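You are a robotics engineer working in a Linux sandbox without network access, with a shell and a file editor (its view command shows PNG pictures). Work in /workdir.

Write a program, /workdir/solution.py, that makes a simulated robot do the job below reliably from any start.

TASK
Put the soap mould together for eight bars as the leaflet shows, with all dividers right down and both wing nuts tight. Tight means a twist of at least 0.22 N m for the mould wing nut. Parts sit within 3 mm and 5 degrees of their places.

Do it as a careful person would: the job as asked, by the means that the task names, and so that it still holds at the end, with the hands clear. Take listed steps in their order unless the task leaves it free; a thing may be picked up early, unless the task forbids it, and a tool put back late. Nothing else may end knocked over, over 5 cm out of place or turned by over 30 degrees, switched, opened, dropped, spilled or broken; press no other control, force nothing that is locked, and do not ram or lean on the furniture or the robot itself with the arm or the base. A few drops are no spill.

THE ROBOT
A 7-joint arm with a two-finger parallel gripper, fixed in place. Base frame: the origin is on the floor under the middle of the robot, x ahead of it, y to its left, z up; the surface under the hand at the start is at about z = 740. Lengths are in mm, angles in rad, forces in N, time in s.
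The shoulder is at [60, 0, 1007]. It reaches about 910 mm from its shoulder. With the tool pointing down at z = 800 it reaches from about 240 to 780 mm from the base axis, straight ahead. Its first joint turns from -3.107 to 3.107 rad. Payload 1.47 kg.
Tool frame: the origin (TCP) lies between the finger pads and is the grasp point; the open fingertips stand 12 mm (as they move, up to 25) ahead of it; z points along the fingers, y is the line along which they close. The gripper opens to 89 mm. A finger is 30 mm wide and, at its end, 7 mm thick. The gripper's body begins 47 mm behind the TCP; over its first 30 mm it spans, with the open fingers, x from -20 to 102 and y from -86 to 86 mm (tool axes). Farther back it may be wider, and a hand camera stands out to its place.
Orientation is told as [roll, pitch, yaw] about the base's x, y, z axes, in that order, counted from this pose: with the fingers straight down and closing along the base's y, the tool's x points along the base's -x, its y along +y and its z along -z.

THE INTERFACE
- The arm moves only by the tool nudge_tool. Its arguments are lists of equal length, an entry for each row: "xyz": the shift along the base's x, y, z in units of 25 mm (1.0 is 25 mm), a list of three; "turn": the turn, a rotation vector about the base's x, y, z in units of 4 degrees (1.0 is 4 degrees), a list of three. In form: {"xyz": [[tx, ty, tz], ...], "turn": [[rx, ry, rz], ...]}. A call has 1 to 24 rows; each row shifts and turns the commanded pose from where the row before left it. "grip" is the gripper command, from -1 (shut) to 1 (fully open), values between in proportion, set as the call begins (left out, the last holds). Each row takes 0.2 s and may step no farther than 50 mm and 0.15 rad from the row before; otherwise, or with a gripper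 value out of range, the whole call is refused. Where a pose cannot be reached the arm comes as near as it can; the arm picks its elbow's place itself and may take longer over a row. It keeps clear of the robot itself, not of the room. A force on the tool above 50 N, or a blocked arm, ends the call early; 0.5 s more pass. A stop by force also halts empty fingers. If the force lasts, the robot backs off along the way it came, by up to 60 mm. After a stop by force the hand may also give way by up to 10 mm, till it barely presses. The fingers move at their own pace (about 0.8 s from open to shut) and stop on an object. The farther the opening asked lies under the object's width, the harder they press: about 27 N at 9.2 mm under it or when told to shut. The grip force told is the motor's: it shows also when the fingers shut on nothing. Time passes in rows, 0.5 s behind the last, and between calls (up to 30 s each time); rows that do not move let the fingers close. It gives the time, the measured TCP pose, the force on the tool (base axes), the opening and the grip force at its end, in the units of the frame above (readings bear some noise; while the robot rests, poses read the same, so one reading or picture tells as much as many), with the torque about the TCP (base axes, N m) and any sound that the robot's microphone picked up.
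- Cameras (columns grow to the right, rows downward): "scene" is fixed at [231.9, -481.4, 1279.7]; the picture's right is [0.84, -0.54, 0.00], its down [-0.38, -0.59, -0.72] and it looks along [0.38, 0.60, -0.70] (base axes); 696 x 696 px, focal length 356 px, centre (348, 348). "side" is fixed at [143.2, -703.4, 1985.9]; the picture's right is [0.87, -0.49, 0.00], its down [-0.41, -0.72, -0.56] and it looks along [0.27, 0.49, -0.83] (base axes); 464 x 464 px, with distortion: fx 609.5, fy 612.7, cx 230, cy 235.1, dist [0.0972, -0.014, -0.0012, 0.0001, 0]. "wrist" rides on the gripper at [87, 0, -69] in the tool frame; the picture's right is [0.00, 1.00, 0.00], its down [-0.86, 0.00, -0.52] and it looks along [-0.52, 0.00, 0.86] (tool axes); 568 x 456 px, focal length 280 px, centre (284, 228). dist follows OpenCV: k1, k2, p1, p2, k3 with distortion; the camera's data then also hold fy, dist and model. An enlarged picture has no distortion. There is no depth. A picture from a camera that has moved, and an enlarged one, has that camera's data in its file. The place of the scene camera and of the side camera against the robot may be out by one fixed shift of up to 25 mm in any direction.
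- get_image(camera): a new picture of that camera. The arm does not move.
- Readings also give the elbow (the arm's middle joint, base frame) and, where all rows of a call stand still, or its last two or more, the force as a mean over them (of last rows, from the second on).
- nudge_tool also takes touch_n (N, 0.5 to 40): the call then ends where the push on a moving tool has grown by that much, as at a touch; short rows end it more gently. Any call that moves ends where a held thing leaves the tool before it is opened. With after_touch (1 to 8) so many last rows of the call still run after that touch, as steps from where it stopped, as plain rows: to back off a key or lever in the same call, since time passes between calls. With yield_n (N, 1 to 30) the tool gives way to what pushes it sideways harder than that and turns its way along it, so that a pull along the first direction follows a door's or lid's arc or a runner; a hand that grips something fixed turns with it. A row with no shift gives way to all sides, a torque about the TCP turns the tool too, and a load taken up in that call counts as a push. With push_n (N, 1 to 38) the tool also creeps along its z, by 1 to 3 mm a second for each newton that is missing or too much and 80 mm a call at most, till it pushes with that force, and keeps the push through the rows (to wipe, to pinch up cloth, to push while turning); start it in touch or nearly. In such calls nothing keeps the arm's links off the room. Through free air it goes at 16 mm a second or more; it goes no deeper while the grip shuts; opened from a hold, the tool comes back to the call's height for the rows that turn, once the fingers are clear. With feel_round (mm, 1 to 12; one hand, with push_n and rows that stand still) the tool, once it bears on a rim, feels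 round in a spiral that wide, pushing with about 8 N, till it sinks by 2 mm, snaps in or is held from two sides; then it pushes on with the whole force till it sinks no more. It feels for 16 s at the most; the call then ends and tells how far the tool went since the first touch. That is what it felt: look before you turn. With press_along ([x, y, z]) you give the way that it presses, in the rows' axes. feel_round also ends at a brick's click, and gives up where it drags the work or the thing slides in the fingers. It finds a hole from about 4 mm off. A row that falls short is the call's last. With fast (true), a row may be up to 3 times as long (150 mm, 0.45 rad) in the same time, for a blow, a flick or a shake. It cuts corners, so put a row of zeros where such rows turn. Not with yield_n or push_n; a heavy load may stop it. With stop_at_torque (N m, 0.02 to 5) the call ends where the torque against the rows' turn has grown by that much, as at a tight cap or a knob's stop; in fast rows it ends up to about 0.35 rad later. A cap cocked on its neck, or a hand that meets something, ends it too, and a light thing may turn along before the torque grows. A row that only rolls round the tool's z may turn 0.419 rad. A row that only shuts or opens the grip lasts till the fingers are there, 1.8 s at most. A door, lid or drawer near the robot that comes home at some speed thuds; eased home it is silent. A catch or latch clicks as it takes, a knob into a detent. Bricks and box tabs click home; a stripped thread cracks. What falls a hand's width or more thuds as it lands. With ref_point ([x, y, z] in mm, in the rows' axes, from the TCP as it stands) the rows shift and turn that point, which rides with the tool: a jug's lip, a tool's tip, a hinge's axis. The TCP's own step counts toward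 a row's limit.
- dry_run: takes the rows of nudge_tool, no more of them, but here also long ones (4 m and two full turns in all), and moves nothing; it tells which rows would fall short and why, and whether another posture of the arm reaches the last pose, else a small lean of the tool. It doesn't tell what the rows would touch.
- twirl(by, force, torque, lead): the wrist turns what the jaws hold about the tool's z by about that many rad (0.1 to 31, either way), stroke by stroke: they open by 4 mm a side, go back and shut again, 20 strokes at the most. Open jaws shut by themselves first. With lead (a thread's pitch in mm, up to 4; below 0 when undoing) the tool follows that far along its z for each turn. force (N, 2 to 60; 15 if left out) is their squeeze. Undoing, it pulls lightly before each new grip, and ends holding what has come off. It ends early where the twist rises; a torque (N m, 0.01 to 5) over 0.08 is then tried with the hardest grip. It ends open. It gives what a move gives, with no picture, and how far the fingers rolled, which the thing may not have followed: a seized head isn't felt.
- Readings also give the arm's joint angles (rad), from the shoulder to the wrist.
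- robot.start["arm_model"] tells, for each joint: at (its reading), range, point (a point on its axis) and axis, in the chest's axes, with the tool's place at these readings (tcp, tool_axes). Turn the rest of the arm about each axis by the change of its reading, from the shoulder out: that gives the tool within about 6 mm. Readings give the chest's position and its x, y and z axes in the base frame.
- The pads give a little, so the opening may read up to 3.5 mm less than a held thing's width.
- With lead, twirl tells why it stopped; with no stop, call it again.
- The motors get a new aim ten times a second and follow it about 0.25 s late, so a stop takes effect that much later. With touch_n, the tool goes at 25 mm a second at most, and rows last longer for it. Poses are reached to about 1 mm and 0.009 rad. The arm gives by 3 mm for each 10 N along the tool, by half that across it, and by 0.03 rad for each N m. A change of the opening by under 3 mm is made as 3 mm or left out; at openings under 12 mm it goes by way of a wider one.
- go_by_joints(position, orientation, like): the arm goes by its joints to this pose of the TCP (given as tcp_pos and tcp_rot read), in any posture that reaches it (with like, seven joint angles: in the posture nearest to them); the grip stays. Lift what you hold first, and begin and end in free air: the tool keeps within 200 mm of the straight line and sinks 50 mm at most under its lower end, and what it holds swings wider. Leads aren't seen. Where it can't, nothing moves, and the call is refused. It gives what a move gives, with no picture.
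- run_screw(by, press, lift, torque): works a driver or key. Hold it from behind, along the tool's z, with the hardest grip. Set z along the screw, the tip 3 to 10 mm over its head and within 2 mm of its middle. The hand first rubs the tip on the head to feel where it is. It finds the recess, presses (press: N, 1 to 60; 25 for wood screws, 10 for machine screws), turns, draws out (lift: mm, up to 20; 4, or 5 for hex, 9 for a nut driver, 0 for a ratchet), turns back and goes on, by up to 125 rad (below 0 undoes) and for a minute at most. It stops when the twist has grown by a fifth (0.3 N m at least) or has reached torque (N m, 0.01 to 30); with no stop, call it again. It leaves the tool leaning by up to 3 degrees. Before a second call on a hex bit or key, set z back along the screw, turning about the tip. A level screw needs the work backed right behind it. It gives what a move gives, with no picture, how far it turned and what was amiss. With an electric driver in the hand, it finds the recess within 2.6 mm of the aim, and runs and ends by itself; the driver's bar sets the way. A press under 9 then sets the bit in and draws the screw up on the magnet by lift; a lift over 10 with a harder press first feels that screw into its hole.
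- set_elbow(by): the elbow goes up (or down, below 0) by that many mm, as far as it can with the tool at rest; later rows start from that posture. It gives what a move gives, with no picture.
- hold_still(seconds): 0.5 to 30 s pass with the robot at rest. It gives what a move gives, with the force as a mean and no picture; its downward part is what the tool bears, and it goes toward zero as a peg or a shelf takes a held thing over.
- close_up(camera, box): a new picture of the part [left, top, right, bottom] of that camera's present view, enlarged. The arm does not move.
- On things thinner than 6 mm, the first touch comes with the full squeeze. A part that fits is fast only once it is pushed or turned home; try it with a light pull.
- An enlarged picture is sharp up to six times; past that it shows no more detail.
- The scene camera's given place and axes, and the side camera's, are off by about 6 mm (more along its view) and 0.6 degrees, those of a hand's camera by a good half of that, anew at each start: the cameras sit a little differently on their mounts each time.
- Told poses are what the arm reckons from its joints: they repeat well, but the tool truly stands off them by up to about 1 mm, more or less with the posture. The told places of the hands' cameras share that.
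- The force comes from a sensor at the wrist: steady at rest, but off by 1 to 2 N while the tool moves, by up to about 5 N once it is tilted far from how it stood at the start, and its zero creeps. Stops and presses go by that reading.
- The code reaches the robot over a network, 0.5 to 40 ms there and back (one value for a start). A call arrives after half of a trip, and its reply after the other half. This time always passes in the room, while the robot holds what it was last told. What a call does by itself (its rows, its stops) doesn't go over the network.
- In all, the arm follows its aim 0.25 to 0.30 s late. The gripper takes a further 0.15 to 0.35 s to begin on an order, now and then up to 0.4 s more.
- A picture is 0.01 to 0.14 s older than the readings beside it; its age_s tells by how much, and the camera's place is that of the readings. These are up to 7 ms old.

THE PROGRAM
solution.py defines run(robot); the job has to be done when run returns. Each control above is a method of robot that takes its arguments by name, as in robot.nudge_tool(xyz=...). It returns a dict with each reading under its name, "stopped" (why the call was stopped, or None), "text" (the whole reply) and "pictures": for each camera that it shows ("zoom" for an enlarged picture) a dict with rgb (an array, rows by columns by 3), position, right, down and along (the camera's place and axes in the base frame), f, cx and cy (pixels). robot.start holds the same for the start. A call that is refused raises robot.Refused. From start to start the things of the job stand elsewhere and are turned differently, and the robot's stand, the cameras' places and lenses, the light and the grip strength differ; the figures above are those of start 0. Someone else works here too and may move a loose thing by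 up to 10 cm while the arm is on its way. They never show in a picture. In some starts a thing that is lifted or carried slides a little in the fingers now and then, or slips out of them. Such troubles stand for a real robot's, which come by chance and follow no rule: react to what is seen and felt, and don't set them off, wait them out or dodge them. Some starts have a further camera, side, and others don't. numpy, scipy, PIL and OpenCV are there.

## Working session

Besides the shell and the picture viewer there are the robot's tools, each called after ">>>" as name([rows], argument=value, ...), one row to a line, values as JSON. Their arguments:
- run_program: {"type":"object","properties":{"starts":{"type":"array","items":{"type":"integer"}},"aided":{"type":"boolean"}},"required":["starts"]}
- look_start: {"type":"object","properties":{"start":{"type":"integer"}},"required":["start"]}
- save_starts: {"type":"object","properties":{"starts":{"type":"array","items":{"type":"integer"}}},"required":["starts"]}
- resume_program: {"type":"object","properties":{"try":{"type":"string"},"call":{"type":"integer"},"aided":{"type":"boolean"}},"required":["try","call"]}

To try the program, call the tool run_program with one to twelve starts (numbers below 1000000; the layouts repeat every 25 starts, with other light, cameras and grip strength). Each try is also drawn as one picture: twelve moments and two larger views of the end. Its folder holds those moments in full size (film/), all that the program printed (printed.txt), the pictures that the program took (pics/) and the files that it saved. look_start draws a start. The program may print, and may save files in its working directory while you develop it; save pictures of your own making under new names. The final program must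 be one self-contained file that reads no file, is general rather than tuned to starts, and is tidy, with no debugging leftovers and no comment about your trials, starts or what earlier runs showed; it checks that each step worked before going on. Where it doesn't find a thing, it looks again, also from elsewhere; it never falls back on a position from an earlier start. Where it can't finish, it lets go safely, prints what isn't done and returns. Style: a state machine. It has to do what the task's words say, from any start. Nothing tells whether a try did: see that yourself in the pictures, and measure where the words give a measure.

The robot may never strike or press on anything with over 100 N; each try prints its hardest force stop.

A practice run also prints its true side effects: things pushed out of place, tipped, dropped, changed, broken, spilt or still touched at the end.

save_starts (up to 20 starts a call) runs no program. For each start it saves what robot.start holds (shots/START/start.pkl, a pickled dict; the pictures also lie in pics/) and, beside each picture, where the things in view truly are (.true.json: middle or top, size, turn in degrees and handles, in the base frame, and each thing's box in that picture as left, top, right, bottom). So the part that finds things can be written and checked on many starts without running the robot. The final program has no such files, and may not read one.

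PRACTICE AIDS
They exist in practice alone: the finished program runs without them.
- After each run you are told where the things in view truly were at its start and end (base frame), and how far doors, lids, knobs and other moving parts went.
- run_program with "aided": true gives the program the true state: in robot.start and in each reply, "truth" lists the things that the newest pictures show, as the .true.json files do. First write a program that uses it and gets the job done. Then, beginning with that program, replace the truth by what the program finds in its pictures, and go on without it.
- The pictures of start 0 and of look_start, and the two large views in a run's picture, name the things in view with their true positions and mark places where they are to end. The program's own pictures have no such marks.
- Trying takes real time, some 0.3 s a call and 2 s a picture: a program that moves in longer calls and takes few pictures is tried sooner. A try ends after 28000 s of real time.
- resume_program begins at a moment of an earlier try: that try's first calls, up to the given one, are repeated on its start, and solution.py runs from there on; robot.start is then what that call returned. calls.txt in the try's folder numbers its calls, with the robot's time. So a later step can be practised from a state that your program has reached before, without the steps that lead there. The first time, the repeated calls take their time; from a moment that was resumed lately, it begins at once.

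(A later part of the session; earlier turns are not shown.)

```bash
cd /workdir; sed -n 290,460p src/h_job.py
```

```text
        arm.line(start, step=2, turn=0.01)
        way = [blend(start, stop, share) for share in np.linspace(0.1, 1, 10)]
        if arm.follow(way, touch_n=2.5, stop_at_torque=0.14):
            arm.line(onward, step=0.6, touch_n=3)
            if self.plan.part.shape not in (END, CROSS_DIVIDER) or self.sides_stand(lean):
                return True
            arm.line(stop, step=1)
        arm.line(start, step=1)
        return False

    def enter(self):
        """Sets the far corner into its groove, moves it to the groove's end and then lowers the near corner."""
        arm, shape = self.arm, self.plan.part.shape
        back, forth = {SIDE: (-3, 5), LONG_DIVIDER: (-1.4, 2.4)}.get(shape, (-1.8, 2))
        for far in ACROSS_TRIES:
            start, stop, ahead = (self.poised((height, 2.5), along, (far, far))
                                  for height, along in ((2.5, back), (-3, back), (-3, forth)))
            if self.dip(start, stop, ahead, 4):
                break
        else:
            raise Trouble("the %s does not find its groove" % shape.name)
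        along = forth - gap(arm.aim, ahead)[0]
        home = along - 0.6 if shape is SIDE and along < forth - 0.1 else 0
        for near in ACROSS_TRIES:
            across = far, 0.6 * far + near
            if self.dip(self.poised((-3, 2.5), along, across), self.poised((-3, -3), along, across),
                        self.poised((-3, -3), home, across), 2.5):
                self.offset = home, 0.7 * np.array(across)
                return self.sink
        raise Trouble("the %s does not find its second groove" % shape.name)

    def thread_bar(self):
        """Finds the stud with the bar's hole."""
        arm = self.arm
        if not arm.line(self.poised((4, 4)), step=4, touch_n=3):
            raise Trouble("the clamp bar touched the stud too early")
        self.sight_mould()
        for along, across in HOLE_TRIES:
            arm.line(self.poised((2, 2), along, (across, across)))
            if arm.line(self.poised((-4, -4), along, (across, across)), step=0.9, touch_n=3):
                self.offset = 0.7 * along, 0.7 * np.array([across, across])
                return self.sink
            arm.line(self.poised((2, 2), along, (across, across)))
        raise Trouble("the clamp bar does not find its stud")

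    def sink(self):
        """Lowers the part, easing it past whatever it catches on, and lets go.

        A board between the loose sides is let go a little above its place: held fast, it would lever them over.
        """
        arm, part, seat = self.arm, self.plan.part, self.plan.seat
        along, across = self.offset
        height = (0 if part.shape in (SIDE, BAR) else RELEASE_HEIGHT) - seat.entry
        for ahead, aside in JAM_TRIES:
            goal = self.poised((height, height), along + ahead, across + aside)
            arm.line(shift(z=arm.aim[2, 3] - goal[2, 3]) @ goal, step=0.8, touch_n=6)
            if not arm.line(shift(z=-3) @ goal, step=2, touch_n=5):
                arm.press()
            excess = arm.tool[2, 3] - goal[2, 3]
            if excess < 4:
                break
            arm.line(shift(z=3.5) @ arm.aim)
        self.settle_in(part, seat, self.home())
        self.let_go(self.plan.grasp.opening)
        return self.choose if part.shape in (SIDE, BAR) and abs(excess) < 1.5 else self.press_home

    def settle_in(self, part, seat, frame):
        part.pose, part.held, part.carrier, seat.part = inv(self.base.pose) @ frame, False, self.base, part
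        self.loose.remove(part)

    def let_go(self, opening):
        arm = self.arm
        arm.holding, self.droop = False, 0.0
        arm.line(pose(np.r_[arm.aim[:2, 3], arm.tool[2, 3]], arm.aim[:3, :3]))
        arm.grip(opening)
        way = [arm.eased(arm.polar(arm.aim @ shift(z=-back)), spare) for back, spare in ((20, 2), (STANDOFF, 8))]
        arm.line(*way, step=10)

    def press_home(self):
        """Presses on the part's top with the fingertips and feels whether it is right down."""
        arm, part, seat = self.arm, self.plan.part, self.plan.seat
        level, heights = apply(self.base.pose, seat.pose[:3, 3])[2], []
        arm.line(shift(z=seat.entry / 2) @ arm.aim)
        arm.grip(0)
        upright = pose(axes=tool_axes(arm.bearing(arm.aim[:3, 3]) + arm.heading(arm.aim)))
        leans = [blend(upright, arm.aim, share)[:3, :3] for share in np.linspace(0, 1.2, 7)]
        for share in (-0.3, 0.3):
            spot = np.r_[apply(part.frame, (share * part.shape.size[0], 0, 0))[:2], level]
            tools = [fingertips_on(spot, axes) for axes in leans]
            for tool in [tool for tool in tools if strain(arm, tool, seat.entry + 6) < math.inf][:1]:
                arm.line(shift(z=seat.entry + 6) @ tool, step=8, touch_n=4)
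                for step in (3, 1.5):
                    arm.line(shift(z=-5) @ tool, step=step, touch_n=6)
                heights.append(arm.tool[2, 3] - tool[2, 3])
                arm.line(shift(z=seat.entry + 6) @ tool, step=10)
        if heights and max(np.abs(heights)) < 2.2:
            return self.choose if self.mould_stands() else self.find_mould
        self.count_setback("%s is not right down" % seat.name)
        self.unseat(seat)
        part.pose = shift(z=np.mean(heights or [0])) @ part.pose
        return self.inspect

    def unseat(self, seat):
        part, seat.part = seat.part, None
        part.pose, part.carrier = part.frame, None
        self.loose.append(part)
        return part

    def put_down(self):
        """Sets the part down where it can be taken in a better way; in a slot it is then leant against the pegs."""
        arm, part, rest = self.arm, self.plan.part, self.plan.rest
        self.sight_load()
        self.go(shift(z=28) @ rest[0] @ inv(part.pose))
        self.sight_load()
        for aside in (0, 3, -3, 6, -6):
            way = [shift(*aside * rest[0][:3, 1] * (1, 1, 0)) @ frame @ inv(part.pose) for frame in rest]
            arm.line(shift(z=26) @ way[0], step=3)
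            if arm.line(shift(z=5) @ way[0], step=2, touch_n=2.5):
                arm.lower(12, 2, step=0.7)
            excess = arm.tool[2, 3] - way[0][2, 3]
            if len(rest) == 1 or excess < 9:
                break
            arm.line(shift(z=12) @ arm.aim, step=3)
        if len(rest) > 1:
            arm.follow([shift(z=excess + 1) @ tool for tool in way[:-2]], touch_n=2)
        part.pose, part.held = rest[-1], False
        self.rests_used.append(part.middle)
        self.let_go(self.plan.grasp.width + 14)
        return self.inspect

    def inspect(self):
        """Looks from two sides at a part that has been set down."""
        arm, part = self.arm, self.plan.part
        self.set_fingers(FULL_OPENING)
        top, turn = apply(part.pose, corners(part.shape.bounds))[:, 2].max(), rot(EZ * arm.bearing(part.middle))
        views = [self.view_from(self.overhead(part.middle + turn @ (-20, aside, 0), top + 190)) for aside in (-70, 70)]
        return self.choose if self.refit(views, part, (6, 4, 2.5, 1.5, 1)).convincing else self.lose(part)

    # -- setbacks

    def lose(self, part, why="is not where it was"):
        """Forgets a loose part that is not where it was thought to be, and has it looked for round that place."""
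        self.count_setback("a %s %s" % (part.shape.name, why))
        self.scene = self.arm.tool[:3, 3] if part.held else part.middle
        self.loose.remove(part)
        return self.search

    def make_room(self, part):
        self.rests_used.append(part.middle)
        self.plan, self.misses = plan_sliding(self.arm, part, self.things, self.rests_used), []
        return self.slide if self.plan else self.lose(part, "cannot be taken as it seems to lie")

    def slide(self):
        """Presses the fingertips on a part that lies too near to other things and slides it into the open."""
        arm, part = self.arm, self.plan.part
        self.count_setback("a %s has no room round it for the fingers" % part.shape.name)
        self.set_fingers(0)
        self.go(shift(z=20) @ self.plan.tool, 5)
        if arm.lower(32, 3, step=1.5):
            arm.line(shift(z=-3) @ arm.aim, step=1)
            start = arm.tool
            arm.line(*(shift(*step) @ arm.aim for step in self.plan.way), step=4.5, touch_n=12)
            part.pose = shift(*(arm.tool - start)[:2, 3]) @ part.pose
        arm.line(shift(z=50) @ arm.aim, step=6)
        return self.choose if part.shape is NUT else self.inspect

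    def take_stock(self, views):
        """Checks the known things against the views; follows a mould that has moved and forgets parts that are gone."""
        base = self.base
        matches = self.sight_mould(views)
        whole = self.mould_match(matches)
```

```bash
cd /workdir; W=200 ./lg runs/051_start166 | grep -n -E '^(==|!!|\*\*)|INJ|drop' | head -120; ls runs/051_start166 | head -30; ls runs/051_start166/film
```

```text
2:== survey #0
64:== choose #37
65:== approach #37 LS c0.0 seat
72:== take #43
77:== carry #47
87:== touch_off #55
96:== enter #62
103:== sink #68
110:== choose #74
111:== approach #74 LS c0.0 seat
116:== take #78
121:== carry #82
131:== touch_off #90
140:== enter #97
147:== sink #103
154:== choose #109
155:== approach #109 SE c0.0 seat
162:== take #115
167:== carry #119
175:== touch_off #125
184:== enter #132
195:== sink #140
201:== press_home #145
214:== choose #156
215:== approach #156 SE c0.0 seat
220:== take #160
225:== carry #164
235:== touch_off #172
244:== enter #179
255:== sink #187
261:== press_home #192
274:== choose #203
275:== approach #203 LD c0.0 seat
280:== take #207
285:== carry #211
294:== touch_off #218
303:== enter #225
310:== sink #231
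316:== press_home #236
329:== choose #247
330:== approach #247 CD c0.0 seat
335:== take #251
340:== carry #255
347:!! Setback: the part has left the fingers
348:== recover #260
353:== search #264
398:== choose #278
399:== approach #278 LD c0.0 [508.52 281.95 787.54 | 36.18 0.00 90.05]
406:== take #284
411:== put_down #288
441:== inspect #317
450:!! Setback: a long divider is not where it was
451:== search #326
585:== choose #368
586:== approach #368 SE c0.0 [361.86 447.38 790.00 | 0.00 0.00 -124.00]
591:== take #372
596:== put_down #376
612:== inspect #391
621:== choose #400
622:== approach #400 SE c0.0 [351.27 154.63 790.00 | 0.00 0.00 28.00]
627:== take #404
632:== put_down #408
646:== inspect #421
654:== choose #429
655:== approach #429 LS c10.1 [375.89 -247.14 874.00 | -132.00 -90.00 0.00]
660:== take #433
665:== put_down #437
681:== inspect #452
691:== choose #462
692:== approach #462 LS c6.7 seat
698:== take #467
703:== carry #471
715:== touch_off #481
724:== enter #488
731:== sink #494
738:== choose #500
739:== approach #500 SE c0.0 seat
745:== take #505
750:== carry #509
759:== touch_off #516
768:== enter #523
779:== sink #531
785:== press_home #536
798:== choose #547
799:== approach #547 SE c0.0 seat
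805:== take #552
810:== carry #556
818:== touch_off #562
827:== enter #569
838:== sink #577
844:== press_home #582
857:== choose #593
858:== approach #593 LD c0.0 seat
864:== take #598
869:== carry #602
878:== touch_off #609
887:== enter #616
894:== sink #622
900:== press_home #627
913:== choose #638
914:== approach #638 CD c0.0 seat
919:== take #642
924:== carry #646
933:== touch_off #653
942:== enter #660
973:!! Setback: the cross divider does not find its groove
974:== recover #690
977:== reset_grip #692
978:!! Setback: the cross divider has to be gripped anew
988:== carry #701
997:== touch_off #708
1006:== enter #715
1042:!! Setback: the cross divider does not find its groove
1043:== recover #748
1046:== reset_grip #750
1047:!! Setback: the cross divider has to be gripped anew
1058:== carry #760
1067:== touch_off #767
1076:== enter #774
1107:!! Setback: the cross divider does not find its groove
calls.txt
ck_1024_recover.pkl
ck_1035_carry.pkl
ck_1079_recover.pkl
ck_1091_carry.pkl
ck_109_choose.pkl
ck_1135_recover.pkl
ck_1146_carry.pkl
ck_1190_recover.pkl
ck_119_carry.pkl
ck_1201_carry.pkl
ck_1245_recover.pkl
ck_1257_carry.pkl
ck_1301_recover.pkl
ck_1312_carry.pkl
ck_1356_recover.pkl
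ck_1367_carry.pkl
ck_1411_recover.pkl
ck_1424_carry.pkl
ck_1443_carry.pkl
ck_1487_recover.pkl
ck_1500_carry.pkl
ck_1549_recover.pkl
ck_1561_carry.pkl
ck_156_choose.pkl
ck_1606_recover.pkl
ck_1617_carry.pkl
ck_164_carry.pkl
ck_1662_recover.pkl
ck_1673_carry.pkl
00_0s.png
01_89s.png
02_146s.png
03_282s.png
04_436s.png
05_761s.png
06_939s.png
07_1283s.png
08_1578s.png
09_2152s.png
10_2513s.png
11_2868s.png
```

```bash
cd /workdir; W=260 ./lg runs/051_start166 | sed -n '329,400p;440,470p;570,590p'; ls runs/051_start166 | grep -v ck_; ls runs/051_start166/pics | wc -l
```

```text
== choose #247
== approach #247 CD c0.0 seat
 #248 n1 grip=-0.59 p 516.1 9.0 890.6 F 0.4 -0.3 -0.1 M 0.03 0.05 0.00 o18.0 e -0.3 0.1 -0.2
 #249 n10 p 513.0 -280.2 855.6 F 0.5 0.0 0.5 M 0.01 0.06 -0.01 o18.0 e 0.4 0.4 -0.1
 #250 n1 p 512.1 -280.8 847.2 F 0.5 -0.1 0.0 M 0.01 0.06 0.00 o18.0 e -0.5 -0.2 -0.4
 best v[45] CD 88/88 e6 [535.38 -281.04 796.20 | -0.01 -0.16 179.97] d[-0.8 0.41 0.07 0 -0.13 -0.04]
== take #251
 #252 n2 p 512.6 -280.8 828.3 F 0.5 -0.2 0.0 M 0.01 0.07 0.00 o18.0 e -0.9 0.2 -0.5
 #253 n10 touch=5 p 513.1 -281.5 792.4 F 0.5 -0.1 0.2 M 0.00 0.06 0.01 o18.0 e -0.3 -0.5 -0.4
 #254 n1 grip=-1.0 p 513.1 -281.4 792.3 F 0.6 0.4 0.4 M 0.02 0.07 -0.01 o4.1 e -0.3 -0.4 -0.5
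 #255 n5 touch=15 p 513.4 -280.9 817.9 F 0.7 -0.1 -0.3 M -0.01 0.10 0.00 o4.1 e 0.0 0.1 0.1
== carry #255
 #256 n9 p 516.3 -66.8 900.9 F 0.3 -0.2 -0.1 M 0.03 0.05 0.01 o4.1 e -0.8 0.5 -0.1
 fit v[46] CD* 50/52 e6 d[-0.92 -0.01 0.1 0 -0.18 -0.01]
 #258 n2 p 500.8 -13.3 900.8 F 0.4 -0.3 0.0 M 0.04 0.06 0.00 o4.1 e -0.7 -0.3 -0.2
DROP CD at [520.01 -24.56 904.79 | 0.17 0.07 149.60] in base [37.06 -22.33 119.34]
 #259 n5 grip=-0.7 p 491.0 12.7 900.6 F 0.4 -0.3 -0.1 M 0.02 0.05 0.00 o12.8 e -0.3 0.2 -0.4
 #260 n1 grip=-1.0 p 491.0 12.7 900.6 F 0.4 -0.2 -0.2 M 0.01 0.06 0.00 o0.0 e -0.3 0.2 -0.4
!! Setback: the part has left the fingers
== recover #260
 #261 h secon=0.5 p 491.0 12.7 900.6 F 0.5 -0.2 0.0 M 0.01 0.06 0.01 o0.0 
 #262 n1 p 491.0 12.7 900.6 F 0.4 -0.3 -0.1 M 0.03 0.06 0.01 o0.0 e -0.3 0.2 0.0
 #263 n1 grip=-0.82 p 491.0 12.7 900.6 F 0.5 -0.2 -0.1 M 0.02 0.06 0.01 o8.1 e -0.3 0.2 0.0
 #264 n6 p 490.7 12.8 955.3 F 0.3 -0.2 0.0 M 0.01 0.04 0.00 o8.1 e -0.7 0.3 -0.3
== search #264
 #265 n1 grip=1.0 p 490.8 12.7 955.5 F 0.4 -0.4 0.0 M 0.04 0.05 0.01 o88.4 e -0.6 0.2 -0.1
 #266 n8 p 383.7 -58.0 984.1 F 0.4 -0.3 0.3 M 0.02 0.06 0.01 o88.4 e -0.1 -0.1 -0.8
 #267 n1 p 384.0 -57.9 984.1 F 0.4 -0.2 0.0 M 0.02 0.05 0.01 o88.4 e 0.2 -0.0 -0.8
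 #269 n5 p 506.2 -71.1 981.1 F 0.6 -0.4 0.0 M 0.03 0.07 0.02 o88.4 e 0.6 -0.0 -0.5
 #270 n1 p 505.3 -70.9 980.9 F 0.5 -0.2 0.0 M 0.02 0.06 0.01 o88.4 e -0.3 0.2 -0.7
 #272 n6 p 520.9 78.2 981.9 F 1.2 0.3 -0.1 M -0.03 0.15 0.01 o88.4 e -0.4 1.1 0.3
 #273 n1 p 520.7 77.8 981.6 F 0.6 0.0 0.3 M -0.01 0.09 0.01 o88.4 e -0.6 0.7 0.0
 #274 n1 p 521.6 77.0 981.9 F 0.6 0.1 0.3 M -0.03 0.09 0.00 o88.4 e 0.3 -0.1 0.3
 #276 n4 p 399.9 93.7 985.1 F 0.8 0.0 0.3 M -0.02 0.12 0.01 o88.4 e -0.1 -0.4 0.2
 #277 n1 p 400.2 93.7 985.0 F 0.7 0.1 0.2 M -0.03 0.10 0.01 o88.4 e 0.2 -0.4 0.1
 fit v[47, 48, 49, 50] B 593/736 e244 d[0.21 -0.18 0.05 0.09 -0.03 0.03]
 fit v[47, 48, 49, 50] B 599/827 e243 d[0.13 0.11 -0.05 0.03 -0.02 -0.04]; LS 77/781 e27 d[0.1 -0.46 0.01 -0.01 0 -0.17]; LS 613/675 e112 d[0.27 0.16 -0.03 0.06 0 -0.02]; SE 278/308 e36 d[0.8 -0.26 -0.03 -0.01 0 0.08]; SE 354/381 e54 d[-0.55 0.09 0.17 0.02 0 -
 best v[47, 48, 49, 50] CB 127/132 e11 [715.59 312.26 759.67 | -0.31 0.21 19.50] d[0.47 0.1 -0.01 -0.04 0 0.23]
 best v[47, 48, 49, 50] CB 157/161 e20 [764.34 -243.16 760.44 | -0.19 0.29 -85.73] d[-0.13 -0.01 -0.04 -0.08 -0.07 0.01]
 best v[47, 48, 49, 50] CD 85/85 e3 [534.38 -368.63 795.93 | -0.02 0.03 179.90] d[0.15 -0.02 0 0. 0 -0.06]
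 best v[47, 48, 49, 50] CD 164/164 e9 [534.57 -324.70 795.91 | 0.00 -0.01 -0.10] d[-0.21 -0.05 -0.03 -0.01 0 -0.06]
 best v[47, 48, 49, 50] LS 151/734 e36 [537.91 -80.99 803.48 | -0.05 -0.41 55.71] d[537.91 -80.99 803.48 0.15 -0.4 55.72]
 rect LS 0.37 [551.87 -88.96 799.12 | 91.15 0.92 55.25]
 best v[47, 48, 49, 50] LS 368/670 e30 [504.24 -57.51 801.76 | -91.23 0.11 55.74] d[-1.35 1.47 -57.1 177.62 1.26 -0.75]
 best v[47, 48, 49, 50] LS 349/645 e8 [498.51 -74.20 789.87 | -92.20 -0.30 55.89] d[-1.42 1.29 0.96 0.04 1.83 -179.24]
 best v[47, 48, 49, 50] LS 304/681 e31 [553.41 -94.39 784.38 | -89.85 0.08 -124.19] d[0.2 -3.84 -55.31 179.02 -1.07 -0.85]
 rect LS 0.38 [506.81 -62.02 780.93 | 113.06 0.46 -124.36]
 best v[47, 48, 49, 50] LS 380/660 e32 [508.23 -62.22 781.49 | -113.67 0.08 55.75] d[-0.64 0.01 -1.4 -0.5 0.96 -179.55]
 best v[47, 48, 49, 50] LS 540/1688 e210 [549.67 -89.98 794.86 | 125.81 0.23 55.66] d[1.8 0.77 -55.32 -1.93 -178.73 0.59]
 best v[47, 48, 49, 50] LS 389/1110 e42 [552.03 -77.26 804.54 | -118.18 -0.10 -124.26] d[1.1 -1.69 2.58 -0.15 3.51 -179.55]
 rect LS 0.70 [543.78 -85.36 810.47 | 1.15 -0.09 -124.19]
 best v[47, 48, 49, 50] LS 758/772 e148 [543.08 -85.50 811.29 | 5.56 0.07 55.73] d[0.51 -0.49 0.83 0.03 10.53 179.63]
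 best v[47, 48, 49, 50] LS 517/793 e5 [546.26 -72.41 755.25 | 175.05 -0.11 -124.27] d[-0.1 -3.62 -56.79 176.21 0.15 -0.98]
 rect LS 0.67 [543.80 -84.58 811.31 | 15.13 0.90 54.84]
 best v[47, 48, 49, 50] LS 758/773 e147 [535.40 -80.34 755.74 | 170.39 -0.08 -124.28] d[-0.5 -5.53 -56.09 -1.61 179.19 -8.66]
 best v[47, 48, 49, 50] LS 601/774 e119 [542.73 -85.36 811.50 | -13.72 0.22 55.70] d[0.25 0.7 5.59 7.68 0.85 0.02]
 best v[47, 48, 49, 50] LS 476/1121 e25 [574.24 -107.14 749.00 | -146.12 0.08 -124.17] d[-2.28 -0.28 -55.57 179.5 -0.87 -3.01]
 rect LS 0.43 [483.22 89.32 891.75 | -73.53 88.81 -18.07]
 best v[47, 48, 49, 50] LS 30/44 e30 [451.47 43.99 894.02 | -90.24 -88.68 146.04] d[-2.6 0.4 -55.33 -0.27 -179.69 0.53]
 best v[47, 48, 49, 50] LS 31/46 e31 [465.62 -42.36 892.24 | 41.61 88.09 97.97] d[2.91 0.34 -55.4 179.92 -0.2 -0.44]
 best v[47, 48, 49, 50] LS 28/46 e28 [468.27 -52.97 887.98 | 131.47 -87.94 103.81] d[-2.5 0.38 0.44 0.39 -1.83 179.63]
 rect LS 0.49 [470.67 128.56 892.10 | 48.54 70.06 113.46]
 best v[47, 48, 49, 50] LS 32/46 e32 [470.53 127.55 892.13 | -43.67 -70.94 -69.37] d[-0.33 -0.25 -0.94 -0.11 3.44 178.69]
 best v[47, 48, 49, 50] LS 30/209 e26 [415.99 145.86 936.09 | 40.47 51.25 125.57] d[-0.54 0.65 1.23 -0.84 0.69 -0.55]
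 best v[47, 48, 49, 50] LS 38/234 e29 [434.07 108.28 890.08 | -111.30 -59.56 -23.08] d[2.25 2.95 -55.67 -0.08 179.71 -0.75]
 best v[47, 48, 49, 50] LS 759/773 e148 [543.11 -85.52 811.18 | 7.10 0.06 55.73] d[0 -0.05 -0.1 1.54 -0.01 -0.]
 best v[47, 48, 49, 50] CD 26/303 e7 [451.86 -86.37 832.92 | 0.03 2.38 145.70] d[451.86 -86.37 832.92 -3.01 0.98 145.69]
 best v[47, 48, 49, 50] CD 29/310 e7 [480.18 -42.49 839.13 | 0.02 -2.48 146.40] d[480.18 -42.49 839.13 3.18 -0.93 146.38]
 best v[47, 48, 49, 50] CD 267/330 e3 [510.11 -0.17 839.94 | -0.16 -20.47 146.28] d[510.11 -0.17 839.94 25.99 -8.1 144.27]
== choose #278
== approach #278 LD c0.0 [508.52 281.95 787.54 | 36.18 0.00 90.05]
 #279 n1 grip=-0.59 p 400.1 93.7 984.9 F 0.8 0.1 0.1 M -0.03 0.11 0.01 o18.0 e 0.1 -0.4 -0.0
 #317 n7 p 521.1 280.9 861.3 F 0.4 -0.2 -0.2 M 0.01 0.06 -0.01 o18.0 e -0.7 -0.8 0.0
== inspect #317
 #318 n1 grip=1.0 p 521.5 281.5 861.2 F 0.5 -0.1 -0.1 M 0.00 0.05 0.00 o88.7 e -0.3 -0.2 -0.1
 #319 n10 p 509.3 209.3 882.2 F 0.5 0.0 -0.1 M -0.02 0.06 0.01 o88.7 e -0.7 -0.1 -0.0
 #320 s by=100 p 509.5 209.3 882.1 F 0.5 0.1 -0.1 M -0.03 0.06 0.01 o88.7 
 #321 n1 p 509.6 209.3 882.1 F 0.5 0.1 -0.3 M -0.02 0.05 0.00 o88.7 e -0.4 -0.1 -0.1
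 #323 n5 p 434.3 325.3 882.0 F 0.5 0.0 0.2 M -0.01 0.07 0.02 o88.7 e -0.3 -0.1 -0.2
 #324 s by=100 p 434.6 324.8 882.0 F 0.5 0.0 0.1 M -0.01 0.06 0.01 o88.7 
 #325 n1 p 434.8 325.9 882.1 F 0.4 0.2 -0.1 M -0.03 0.05 0.00 o88.7 e 0.2 0.5 -0.1
 best v[57, 58] LD 47/288 e9 [501.96 283.10 785.93 | 16.17 1.36 90.43] d[1.16 4.34 -5.18 -20.01 1.4 -0.25]
!! Setback: a long divider is not where it was
== search #326
 #327 n1 grip=1.0 p 434.4 326.1 882.2 F 0.4 -0.1 0.1 M 0.00 0.05 0.01 o88.7 e -0.2 0.7 -0.0
 #328 n6 p 423.0 158.0 981.9 F 0.4 0.2 0.2 M -0.04 0.07 0.00 o88.7 e -0.1 -0.1 0.3
 #329 s by=100 p 423.3 158.5 981.7 F 0.7 0.0 0.2 M -0.02 0.09 0.02 o88.7 
 #330 n1 p 423.3 158.5 981.9 F 0.6 0.0 0.1 M -0.01 0.08 0.02 o88.7 e 0.2 0.4 0.3
 #332 n5 p 551.7 217.9 981.5 F 0.9 -0.2 0.2 M 0.02 0.11 0.03 o88.7 e 0.2 0.4 -0.1
 #333 s by=100 p 551.7 217.9 981.4 F 0.8 0.1 0.1 M -0.02 0.09 0.01 o88.7 
 #334 n1 p 551.2 217.2 982.3 F 0.5 -0.2 0.3 M 0.01 0.06 0.02 o88.7 e -0.3 -0.3 0.7
 #336 n5 p 487.0 353.4 981.8 F 0.7 -0.1 0.0 M 0.00 0.08 0.03 o88.7 e 0.1 -0.4 0.2
 #337 n1 p 486.6 353.8 981.8 F 0.7 -0.2 -0.1 M 0.02 0.07 0.04 o88.7 e -0.3 -0.0 0.2
 #339 n5 p 361.0 292.4 982.6 F 0.4 0.0 0.2 M -0.03 0.05 0.01 o88.7 e 0.3 0.3 1.0
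 #340 n1 p 360.4 291.7 982.7 F 0.3 0.2 0.2 M -0.05 0.05 -0.01 o88.7 e -0.3 -0.4 1.1
 #341 n1 p 360.5 291.4 981.5 F 0.4 -0.1 0.0 M -0.01 0.04 0.02 o88.7 e -0.2 -0.7 -0.1
 fit v[59, 60, 61, 62] B 337/377 e165 d[-0.21 0.22 -0.19 -0.13 -0.1 0.07]
 fit v[59, 60, 61, 62] B 338/379 e166 d[0.1 -0.15 -0.06 0 -0.03 -0.06]; LS 152/170 e27 d[-0.04 -0.37 0.01 -0.03 0 0.]; SE 23/29 e0 d[-0.06 -0.02 0 -0.01 0 -0.01]; SE 152/175 e17 d[0.29 0.12 -0.06 -0.01 0 0.13]
 best v[59, 60, 61, 62] CB 370/434 e58 [715.28 312.17 759.71 | -0.40 0.08 19.26] d[0.15 0.11 0.03 -0.13 -0.13 -0.01]
 best v[59, 60, 61, 62] CB 370/434 e58 [715.30 312.18 759.71 | -0.53 0.04 19.28] d[0.03 0 0. -0.13 -0.05 0.01]
 best v[59, 60, 61, 62] CB 0/0 e0 [764.36 -243.29 760.48 | -0.10 0.36 -85.75] d[0. 0 0. 0 0. 0.]
 best v[59, 60, 61, 62] CD 0/0 e0 [534.53 -368.64 795.93 | -0.02 0.02 179.97] d[0. 0 0. 0 0. 0.]
 best v[59, 60, 61, 62] CD 0/0 e0 [534.78 -324.65 795.94 | 0.01 -0.00 -0.04] d[0. 0 0. 0 0. 0.]
 best v[63, 64, 65, 66, 67, 68, 69] LS 68/185 e6 [358.04 699.32 747.64 | -178.48 1.20 178.95] d[-0.81 -0.87 -55.44 -179.64 -0.24 0.09]
 best v[63, 64, 65, 66, 67, 68, 69] LS 73/181 e3 [525.76 678.53 823.47 | -1.09 0.93 0.83] d[-1.86 -1.2 -1.45 0.06 -0.17 0.18]
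 rect LS 0.55 [574.01 -104.65 784.80 | 4.55 1.31 -123.79]
 best v[63, 64, 65, 66, 67, 68, 69] LS 528/904 e182 [576.62 -107.71 776.49 | -1.48 0.65 54.53] d[1.28 3.2 -8.56 -3.18 4.77 178.35]
 best v[63, 64, 65, 66, 67, 68, 69] LS 421/1232 e170 [575.79 -107.03 777.81 | -29.39 0.47 54.71] d[1.69 2.26 -6.8 4.98 -2.96 -1.66]
 best v[63, 64, 65, 66, 67, 68, 69] LS 85/229 e4 [308.21 654.23 823.41 | 148.06 -38.80 -136.05] d[-0.86 0.76 -55.97 -0.82 179.43 -0.23]
 rect LS 0.53 [476.36 -124.13 906.64 | 135.01 88.38 10.63]
 best v[63, 64, 65, 66, 67, 68, 69] LS 23/46 e23 [476.79 -124.99 906.98 | 156.16 88.43 31.38] d[-0.33 0.85 0.46 0.41 0.28 -0.5]
 best v[63, 64, 65, 66, 67, 68, 69] LS 26/46 e26 [473.34 31.66 914.27 | -56.65 -88.13 111.11] d[-5.48 -0.82 -0.83 -0.16 1.05 -179.6]
 best v[63, 64, 65, 66, 67, 68, 69] LS 29/46 e29 [486.82 -126.61 882.79 | 136.02 87.16 11.23] d[-6.63 -1.53 -0.13 -0.79 0.92 0.8]
 rect LS 0.57 [409.63 25.23 923.03 | -36.47 59.81 -178.40]
 best v[63, 64, 65, 66, 67, 68, 69] LS 23/46 e23 [448.98 59.58 900.22 | 144.16 60.42 179.70] d[-0.55 0.79 -56.99 -177.72 0.63 1.63]
 best v[63, 64, 65, 66, 67, 68, 69] LS 23/46 e23 [464.05 -57.71 894.80 | -120.66 -62.62 -11.27] d[-1.33 -1.01 -55.84 1.3 -179.88 0.93]
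 best v[63, 64, 65, 66, 67, 68, 69] LS 33/239 e22 [422.45 3.22 918.10 | 11.03 -63.85 25.48] d[0.14 0.73 -0.71 -0.8 1.25 -179.57]
 best v[63, 64, 65, 66, 67, 68, 69] LS 1434/1441 e872 [536.51 -79.30 769.42 | 90.42 -0.62 -125.43] d[0. 0.01 0 -0.01 0 -0.]
== choose #368
== approach #368 SE c0.0 [361.86 447.38 790.00 | 0.00 0.00 -124.00]
 #369 n1 grip=-0.41 p 334.0 347.1 1061.7 F 0.5 -0.1 0.3 M -0.02 0.07 0.03 o26.1 e 0.6 0.4 0.1
 #370 n13 p 522.8 59.1 877.2 F -0.1 0.0 0.2 M -0.02 -0.03 0.00 o26.1 e 0.4 -0.2 -0.1
 #371 n1 p 522.3 58.9 862.0 F 0.1 -0.3 -0.1 M 0.03 0.00 0.00 o26.1 e -0.1 -0.4 -0.4
 best v[70] SE 91/100 e11 [541.24 46.17 810.62 | -0.07 0.07 145.84] d[-0.73 0.33 0.06 0 -0.15 -0.03]
calls.txt
film
film.png
log.txt
pics
printed.txt
solution.py
views.pkl
534
```

```bash
cd /workdir; cat src/g_bench.py
```

```text
# ---------------------------------------------------------------- what is known of the table

WORK_AREA = ((190, -690), (900, 700))
SURVEY_SPOTS = ((-52, 480), (-34, 630), (-17, 400), (0, 630), (17, 400), (34, 630), (52, 480))
TALLEST_PART = TABLE_Z + RACK_FLOOR + SIDE.size[2]
PARTS = ((BAR, 2), (SIDE, 2), (END, 2), (LONG_DIVIDER, 1), (CROSS_DIVIDER, 3))

FIXED = np.full(6, 1e-6)
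ON_TABLE = slack(3, 3, 0.4, 0.08, 0.08, 1)
IN_SEAT = slack(0.6, 0.6, 0.2, 0.3, 0.05, 0.3)
AT_REST = slack(4, 3, 3, 2, 1.5, 1.5)
LEVEL_IN_FINGERS = slack(0.5, 0.1, 0.001, 0.1, 0.001, 0.1)


def in_fingers(part):
    """How a held part can shift: in the plane of the pads, not across it."""
    across = np.abs(part.pose[1, :3])
    return np.r_[0.1 + 2 * (1 - across), (0.1 + 1.5 * across) * DEG]


def where_seen(part):
    """The freedom of a part seen before: one that stands or lies level keeps its height."""
    up = np.abs(part.pose[2, :3])
    if up.max() < math.cos(1.2 * DEG):
        return AT_REST
    return np.r_[0.3 + 4 * (1 - up), (0.4 + 1.5 * up) * DEG]


class Bench:
    """The things on the table as far as they are known, and the ways to look at them and to move among them."""

    def __init__(self, robot):
        self.arm = Arm(robot)
        self.eye = Eye(robot.start["pictures"]["wrist"], self.arm.tool)
        self.lens = View(robot.start["pictures"]["wrist"], self.arm.tool, self.arm.opening)
        self.grey = self.lens.grey()
        self.base, self.fixtures, self.loose, self.seats = None, [TABLE], [], mould_seats()
        self.droop, self.slides = 0.0, 0

    @property
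    def placed(self):
        return [seat.part for seat in self.seats if seat.part]

    @property
    def boards(self):
        return [part for part in self.placed if part.shape is not NUT]

    @property
    def unsecured(self):
        """The boards that could come out of the mould: a clamp bar keeps in all that is under it, and a nut its bar."""
        clamps = [(bar.part, nut.part) for bar, nut in zip(self.seats[-4:-2], self.seats[-2:]) if bar.part]
        return [bar for bar, nut in clamps if not nut] if clamps else self.boards

    @property
    def things(self):
        return [thing for thing in self.fixtures + [self.base] + self.placed + self.loose if thing and not thing.held]

    @property
    def load(self):
        return next((part for part in self.loose if part.held), None)

    def others(self, *bodies):
        return [thing for thing in self.things if thing is not TABLE and thing not in bodies]

    # -- moving

    def lifted_clear(self, tool, openings, margin):
        """The tool's pose, raised as far as the hand needs to be clear of all things at each of these openings."""
        points = apply(tool, np.concatenate([hand_skin(opening) for opening in openings]))
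        return shift(z=max(0.0, np.max(Relief(self.others(), margin).under(points) - points[:, 2]))) @ tool

    def set_fingers(self, opening):
        """Opens or shuts the empty hand, after rising as far as the fingers need for that."""
        arm = self.arm
        raised = self.lifted_clear(arm.aim, np.linspace(arm.opening, opening, 4), 6)
        if gap(raised, arm.aim)[0] > 1:
            arm.line(arm.eased(arm.polar(raised), 2), step=12)
        arm.grip(opening)

    def go(self, target, margin=10.0):
        """Takes the hand and its load to the pose, over everything on the way and where possible not over the mould."""
        arm, load = self.arm, self.load
        if gap(arm.aim, target)[0] > 100:
            arm.ease_joints()
        points = hand_skin(arm.opening)
        if load:
            points = np.r_[points, apply(load.pose, skin(load.shape.hull))]
        relief, options = Relief(self.others(), margin), []
        floor = TABLE_Z if gap(arm.aim, target)[0] < 40 else TALLEST_PART
        for detour, distances in enumerate(((340, 560), (300, 300), (400, 400), (500, 500), (600, 600))):
            way = arm.route(target, 0, distances)
            poses = [tool for start, stop in zip(way, way[1:] + [target])
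                     for tool in arm.between(start, stop, 10, 0.06)]
            height = max(tool[2, 3] + np.max(np.maximum(relief.under(at), floor) + margin - at[:, 2])
                         for tool in poses for at in [apply(tool, points)])
            inside = np.abs(apply(inv(self.base.pose), [tool[:3, 3] for tool in poses])) if load else np.ones((1, 3))
            exposure = np.sum(np.all(inside[:, :2] < (END_X + 10, GROOVE_Y + 20), axis=1)) if load else 0
            options.append((height + 4 * exposure + 0.3 * len(poses) + 5 * (detour > 0), height, distances))
        _, height, distances = min(options)
        watched = load and load.shape is not NUT and not self.droop and self.slides < 2
        arm.travel(arm.route(target, height + self.droop, distances), target, self.watch_load if watched else None)

    def watch_load(self):
        """Makes sure that the board in the hand has not swung down, where it would sweep over the table."""
        load = replace(self.load)
        if self.eye.fit([self.arm.look()], {load: in_fingers(load)}, self.things, (3, 1.5, 0.8))[load].belied:
            self.slides += 1
            self.mistrust_hold()
            raise Trouble("the %s has slid in the fingers" % load.shape.name)

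    def mistrust_hold(self):
        """Reckons with a board that hangs down from the fingers by most of its length, until it is set down."""
        self.droop = 0.8 * self.load.shape.size[0]

    def go_to_take(self, target):
        """Takes the empty hand to the pose in an easy posture: with a load, the arm may find no way to unwind."""
        self.go(target)
        if self.arm.ease_joints():
            self.go(target)

    def overhead(self, point, height):
        """The tool's pose at which the camera, at this height, looks down on the point as steeply as it can."""
        arm, mount = self.arm, self.eye.mount
        for pitch in np.linspace(CAMERA_TILT, 0, 8):
            axes = tool_axes(arm.bearing(point), pitch)
            sight = axes @ mount[:3, 2]
            camera = np.r_[point[:2], TABLE_Z] + sight * (height - TABLE_Z) / sight[2]
            values = arm.polar(pose(camera - axes @ mount[:3, 3], axes))
            values[1] = max(values[1], 290)
            if arm.wrist(arm.from_polar(values))[0] > 0.3 and arm.stretch(arm.from_polar(values)) > EASY_STRETCH:
                break
        return arm.eased(arm.polar(self.lifted_clear(arm.eased(values), [arm.opening], 12)))

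    # -- looking

    def view_from(self, tool):
        self.go(tool)
        return self.arm.look()

    def scan_table(self, mirrored=False):
        """Views of the whole table; mirrored, the near and the far viewpoints change places."""
        spots = [self.arm.shoulder + (1030 - distance if mirrored else distance) * rot(EZ * bearing * DEG)[:, 0]
                 for bearing, distance in SURVEY_SPOTS]
        views = [self.view_from(self.overhead(spot, 1170)) for spot in spots]
        self.grey = np.median([view.grey() for view in views], axis=0)
        return views

    def scan_round(self, point, height=1090.0):
        """Views of the surroundings of a point from four sides."""
        turn = rot(EZ * self.arm.bearing(point))
        return [self.view_from(self.overhead(point + turn @ (out, aside, 0), height))
                for out, aside in ((-90, -70), (50, -90), (70, 70), (-70, 90))]

    def close_view(self, body, span=64.0):
        """An enlarged picture round a small thing, some `span` mm high."""
        arm, lens = self.arm, self.lens
        frame = arm.tool @ body.pose if body.held else body.frame
        point = apply(inv(arm.tool @ self.eye.mount) @ frame, body.shape.middle)
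        half = min(max(span * lens.f / point[2], lens.height / 6), lens.height) / 2
        half = np.array([half * lens.width / lens.height, half])
        middle = np.clip(lens.pixels(point), half, (lens.width, lens.height) - half)
        return arm.look(np.r_[middle - half, middle + half])

    def outline(self, views):
        return NutOutline(self.eye, views, self.grey, self.things)

    def find(self, search, shape, attitudes, area, tries=1):
        """The part of this shape that the views bear out best, or None."""
        found = []
        for attitude in attitudes:
            frames = []
            for score, frame in search.rectangles(shape, attitude, area):
                if len(frames) < tries and score > 0.25 and all(
                        norm(apply(frame, shape.middle) - apply(other, shape.middle)) > 12 for other in frames):
                    frames.append(frame)
                    axes = np.eye(3) if attitude.spans[0] else [EZ]
                    turns = [np.eye(4)] + [turned_over(shape, axis) for axis in axes]
                    part, freedom = Body(shape, frame), AT_REST if attitude.spans[0] else slack(3, 2, 1, 0.3, 1, 1)
                    match = self.eye.best_fit(search.views, part, [frame @ turn for turn in turns], freedom,
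                                              search.known, (3, 2, 1.5))
                    if match.convincing and match.seen > 70 * bool(attitude.spans[0]) and self.has_room(part):
                        found.append((score + match.share, part))
        return max(found, key=lambda entry: entry[0], default=(0, None))[1]

    def has_room(self, part):
        """Whether the part can be where it seems: not in the table, the mould's boards or a thing of its colour."""
        alike = [thing for thing in self.others(part) if thing.shape.colour.endswith(part.shape.colour)]
        return clearance(part.frame, part.shape.solids, [TABLE] + self.boards + alike) > -5

    def find_in_seat(self, views, shape):
        """Looks for a board that has slid into an empty seat, wholly or in part."""
        for seat in self.seats:
            if seat.shape is shape and not seat.part:
                part, home = Body(shape, np.eye(4)), self.base.pose @ seat.pose
                starts = [home @ shift(z=height) for height in np.arange(0, seat.entry + 1, 8)]
                match = self.eye.best_fit(views, part, starts, slack(1, 1.5, 4, 0.5, 3, 1), self.things,
                                          (3, 2, 1.2, 0.8))
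                if match.seen > 40 and match.share > 0.8 and self.has_room(part):
                    return part
        return None

    def find_base(self, views):
        """The pose of the base, or None."""
        level = TABLE_Z + BASE_HEIGHT
        known = [thing for thing in self.fixtures + self.loose if thing is not TABLE]
        candidates = Search(self.eye, views, known).rectangles(BASE, Attitude(np.eye(3), (level, level)), WORK_AREA)
        base = Body(BASE, candidates[0][1])
        match = self.eye.fit(views, {base: ON_TABLE * 3}, known, (8, 5, 4, 3))[base]
        return flat_pose(*base.pose[:2, 3], level, yaw_of(base.pose)) if match.share > 0.4 else None

    def calibrate(self, views):
        """Fits the camera's seat on the hand to the fingers and to views of the base; tells whether they agree."""
        free = {self.base: slack(10, 10, 0.1, 0.02, 0.02, 2)}
        self.eye.fit(views, free, (), (18, 15, 12, 9, 7, 5, 3, 2, 1.2), slack(4, 4, 4, 0.5, 0.5, 0.5))
        self.arm.grip(0)
        self.eye.centre_on_fingers(self.arm.look())
        matches = self.eye.fit(views, free, (), (2, 1.2, 0.8), slack(4, 0.05, 4, 0.5, 0.5, 0.5))
        return matches[self.base].share > 0.87

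    def find_parts(self, views):
        """Finds the leaflet, the racks and the parts as they are laid out."""
        search, upright = Search(self.eye, views, [self.base]), np.eye(3)
        frame = search.leaflet(((680, -500), (1100, 500)))
        if frame is not None:
            self.fixtures.append(Body(LEAFLET, frame))
            search.add(self.fixtures[-1])
        for shape, count in PARTS:
            top = TABLE_Z + shape.size[2]
            heights = {BAR: (top, top), SIDE: (top, top + RACK_FLOOR)}.get(shape, (top + RACK_FLOOR,) * 2)
            attitude = Attitude(upright, heights, (0, 0.04 * (shape is SIDE), math.pi))
            for _ in range(count):
                part = self.find(search, shape, [attitude], WORK_AREA, 2)
                if part:
                    self.loose.append(part)
                    search.add(part)
        self.loose += [Body(NUT, pose(place - NUT.middle)) for _, place in search.brass_spots(WORK_AREA)[:2]]
        for rack, shapes in ((LONG_RACK, [LONG_DIVIDER]), (SHORT_RACK, [END, CROSS_DIVIDER])):
            boards = [part.pose for part in self.loose if part.shape in shapes]
            if boards:
                place = np.median([board[:2, 3] for board in boards], axis=0)
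                self.fixtures.append(Body(rack, flat_pose(*place, TABLE_Z + RACK_FLOOR, yaw_of(boards[0]))))

    def find_stray(self, views, shape, area):
        """Looks for a part that may rest in any way, on the table or on other things."""
        search = Search(self.eye, views, self.others())
        if shape is NUT:
            taken = [thing.middle for thing in self.things if thing.shape is NUT]
            return next((Body(NUT, pose(place - NUT.middle)) for _, place in search.brass_spots(area)
                         if all(norm((place - other)[:2]) > 18 for other in taken)), None)
        attitudes = []
        for face, rise, spans in ((rot(EX * math.pi / 2), 110, (1.1, 1.1)), (np.eye(3), 95, (0.6, 1.1)),
                                  (rot(EY * math.pi / 2), 35, (0.5, 0.5))):
            top = TABLE_Z + abs(face[2] @ shape.size)
            attitudes += [Attitude(face, (top, top + min(rise, 75)), (0.02, 0.02, math.pi)),
                          Attitude(face, (0.8 * top + 0.2 * TABLE_Z, top + rise), (*spans, math.pi))]
        part = self.find_in_seat(views, shape)
        if not part:
            part = self.find(search, shape, attitudes, area, 3)
            if part:
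                self.refit(views, part, (3, 2, 1.5, 1))
        return part

    def refit(self, views, part, reaches):
        """Fits a loose board to the views and gives the match; one about flat on the table is taken to be so."""
        starts = [part.pose @ turned_over(part.shape, EX, roll * DEG) for roll in (0, -10, 10, -20, 20)]
        match = self.eye.best_fit(views, part, starts, AT_REST, self.things, reaches)
        normal = part.pose[:3, 1] * np.sign(part.pose[2, 1])
        levelled = shift(*part.middle) @ spin(np.cross(normal, EZ)) @ shift(*-part.middle) @ part.pose
        flat = resting(levelled, part.shape, TABLE_Z)
        if normal[2] > 0.99 and norm(apply(flat - part.pose, corners(part.shape.bounds))).max() < 2.5:
            part.pose = flat
        return match

    def sight_loose(self, views, part, starts, reaches):
        """Fits a loose board where it was seen, or else farther along its length, and gives the match."""
        match = self.eye.best_fit(views, part, starts, where_seen(part), self.things, reaches)
        if 0.3 < match.share < 0.9:
            pushed = Body(part.shape, part.pose)
            starts = [part.pose @ shift(side * along) for along in range(6, 43, 6) for side in (-1, 1)]
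            other = self.eye.best_fit(views, pushed, starts, where_seen(part), self.others(part), reaches)
            if other.share > match.share + 0.06 and other.ends > match.ends + 2:
                part.pose, match = pushed.pose, other
        return match

    def sight_mould(self, views=None):
        """Fits the mould and a held board to a new picture, or to these; gives the matches."""
        views, load = views or [self.arm.look()], self.load
        held = {load: FIXED} if load and load.shape is not NUT else {}
        clear = dict.fromkeys(held, LEVEL_IN_FINGERS) if load and load.shape.colour != "wood" else held
        before = {body: body.pose for body in [self.base, *self.boards, *held]}
        self.eye.fit(views, {self.base: ON_TABLE, **dict.fromkeys(self.boards, FIXED), **held},
                     self.things, (4, 2.5, 1.5))
        matches = self.eye.fit(views, {self.base: ON_TABLE, **dict.fromkeys(self.boards, IN_SEAT), **clear},
                               self.things, (1.2, 0.8, 0.6))
        for body, match in matches.items():
            if match.belied:
                body.pose = before[body]
        return matches

    def mould_match(self, matches):
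        """The match of the base and the boards in it, taken as one."""
        own = [matches[body] for body in [self.base] + self.boards]
        return Match(sum(match.seen for match in own), sum(match.found for match in own))

    def mould_stands(self):
        matches = self.sight_mould()
        return self.mould_match(matches).share > 0.6 and not any(
            matches[part].doubtful if part.shape is SIDE else matches[part].belied for part in self.unsecured)

    def sides_stand(self, lean):
        """Whether a picture shows that neither long side is pushed outwards by more than this at its top."""
        view = self.arm.look()
        for part in self.placed[:2]:
            side = Body(SIDE, part.frame)
            starts = [part.frame @ shift(y=-out) for out in (0, 3, 6)]
            match = self.eye.best_fit([view], side, starts, slack(1, 2, 0.3, 0.1, 0.05, 0.1),
                                      self.others(part) + [self.load], (2.5, 1.5, 0.8))
            if match.convincing and change_between(part.frame, side.pose)[1] < -lean:
                return False
        return True

    def sight_load(self):
        """Fits the held board to a picture and gives the match; a poor fit leaves its pose as it was."""
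        load, before = self.load, self.load.pose
        match = self.eye.fit([self.arm.look()], {load: in_fingers(load)}, self.things, (3, 1.5, 0.8))[load]
        if not match.convincing:
            load.pose = before
        return match
```

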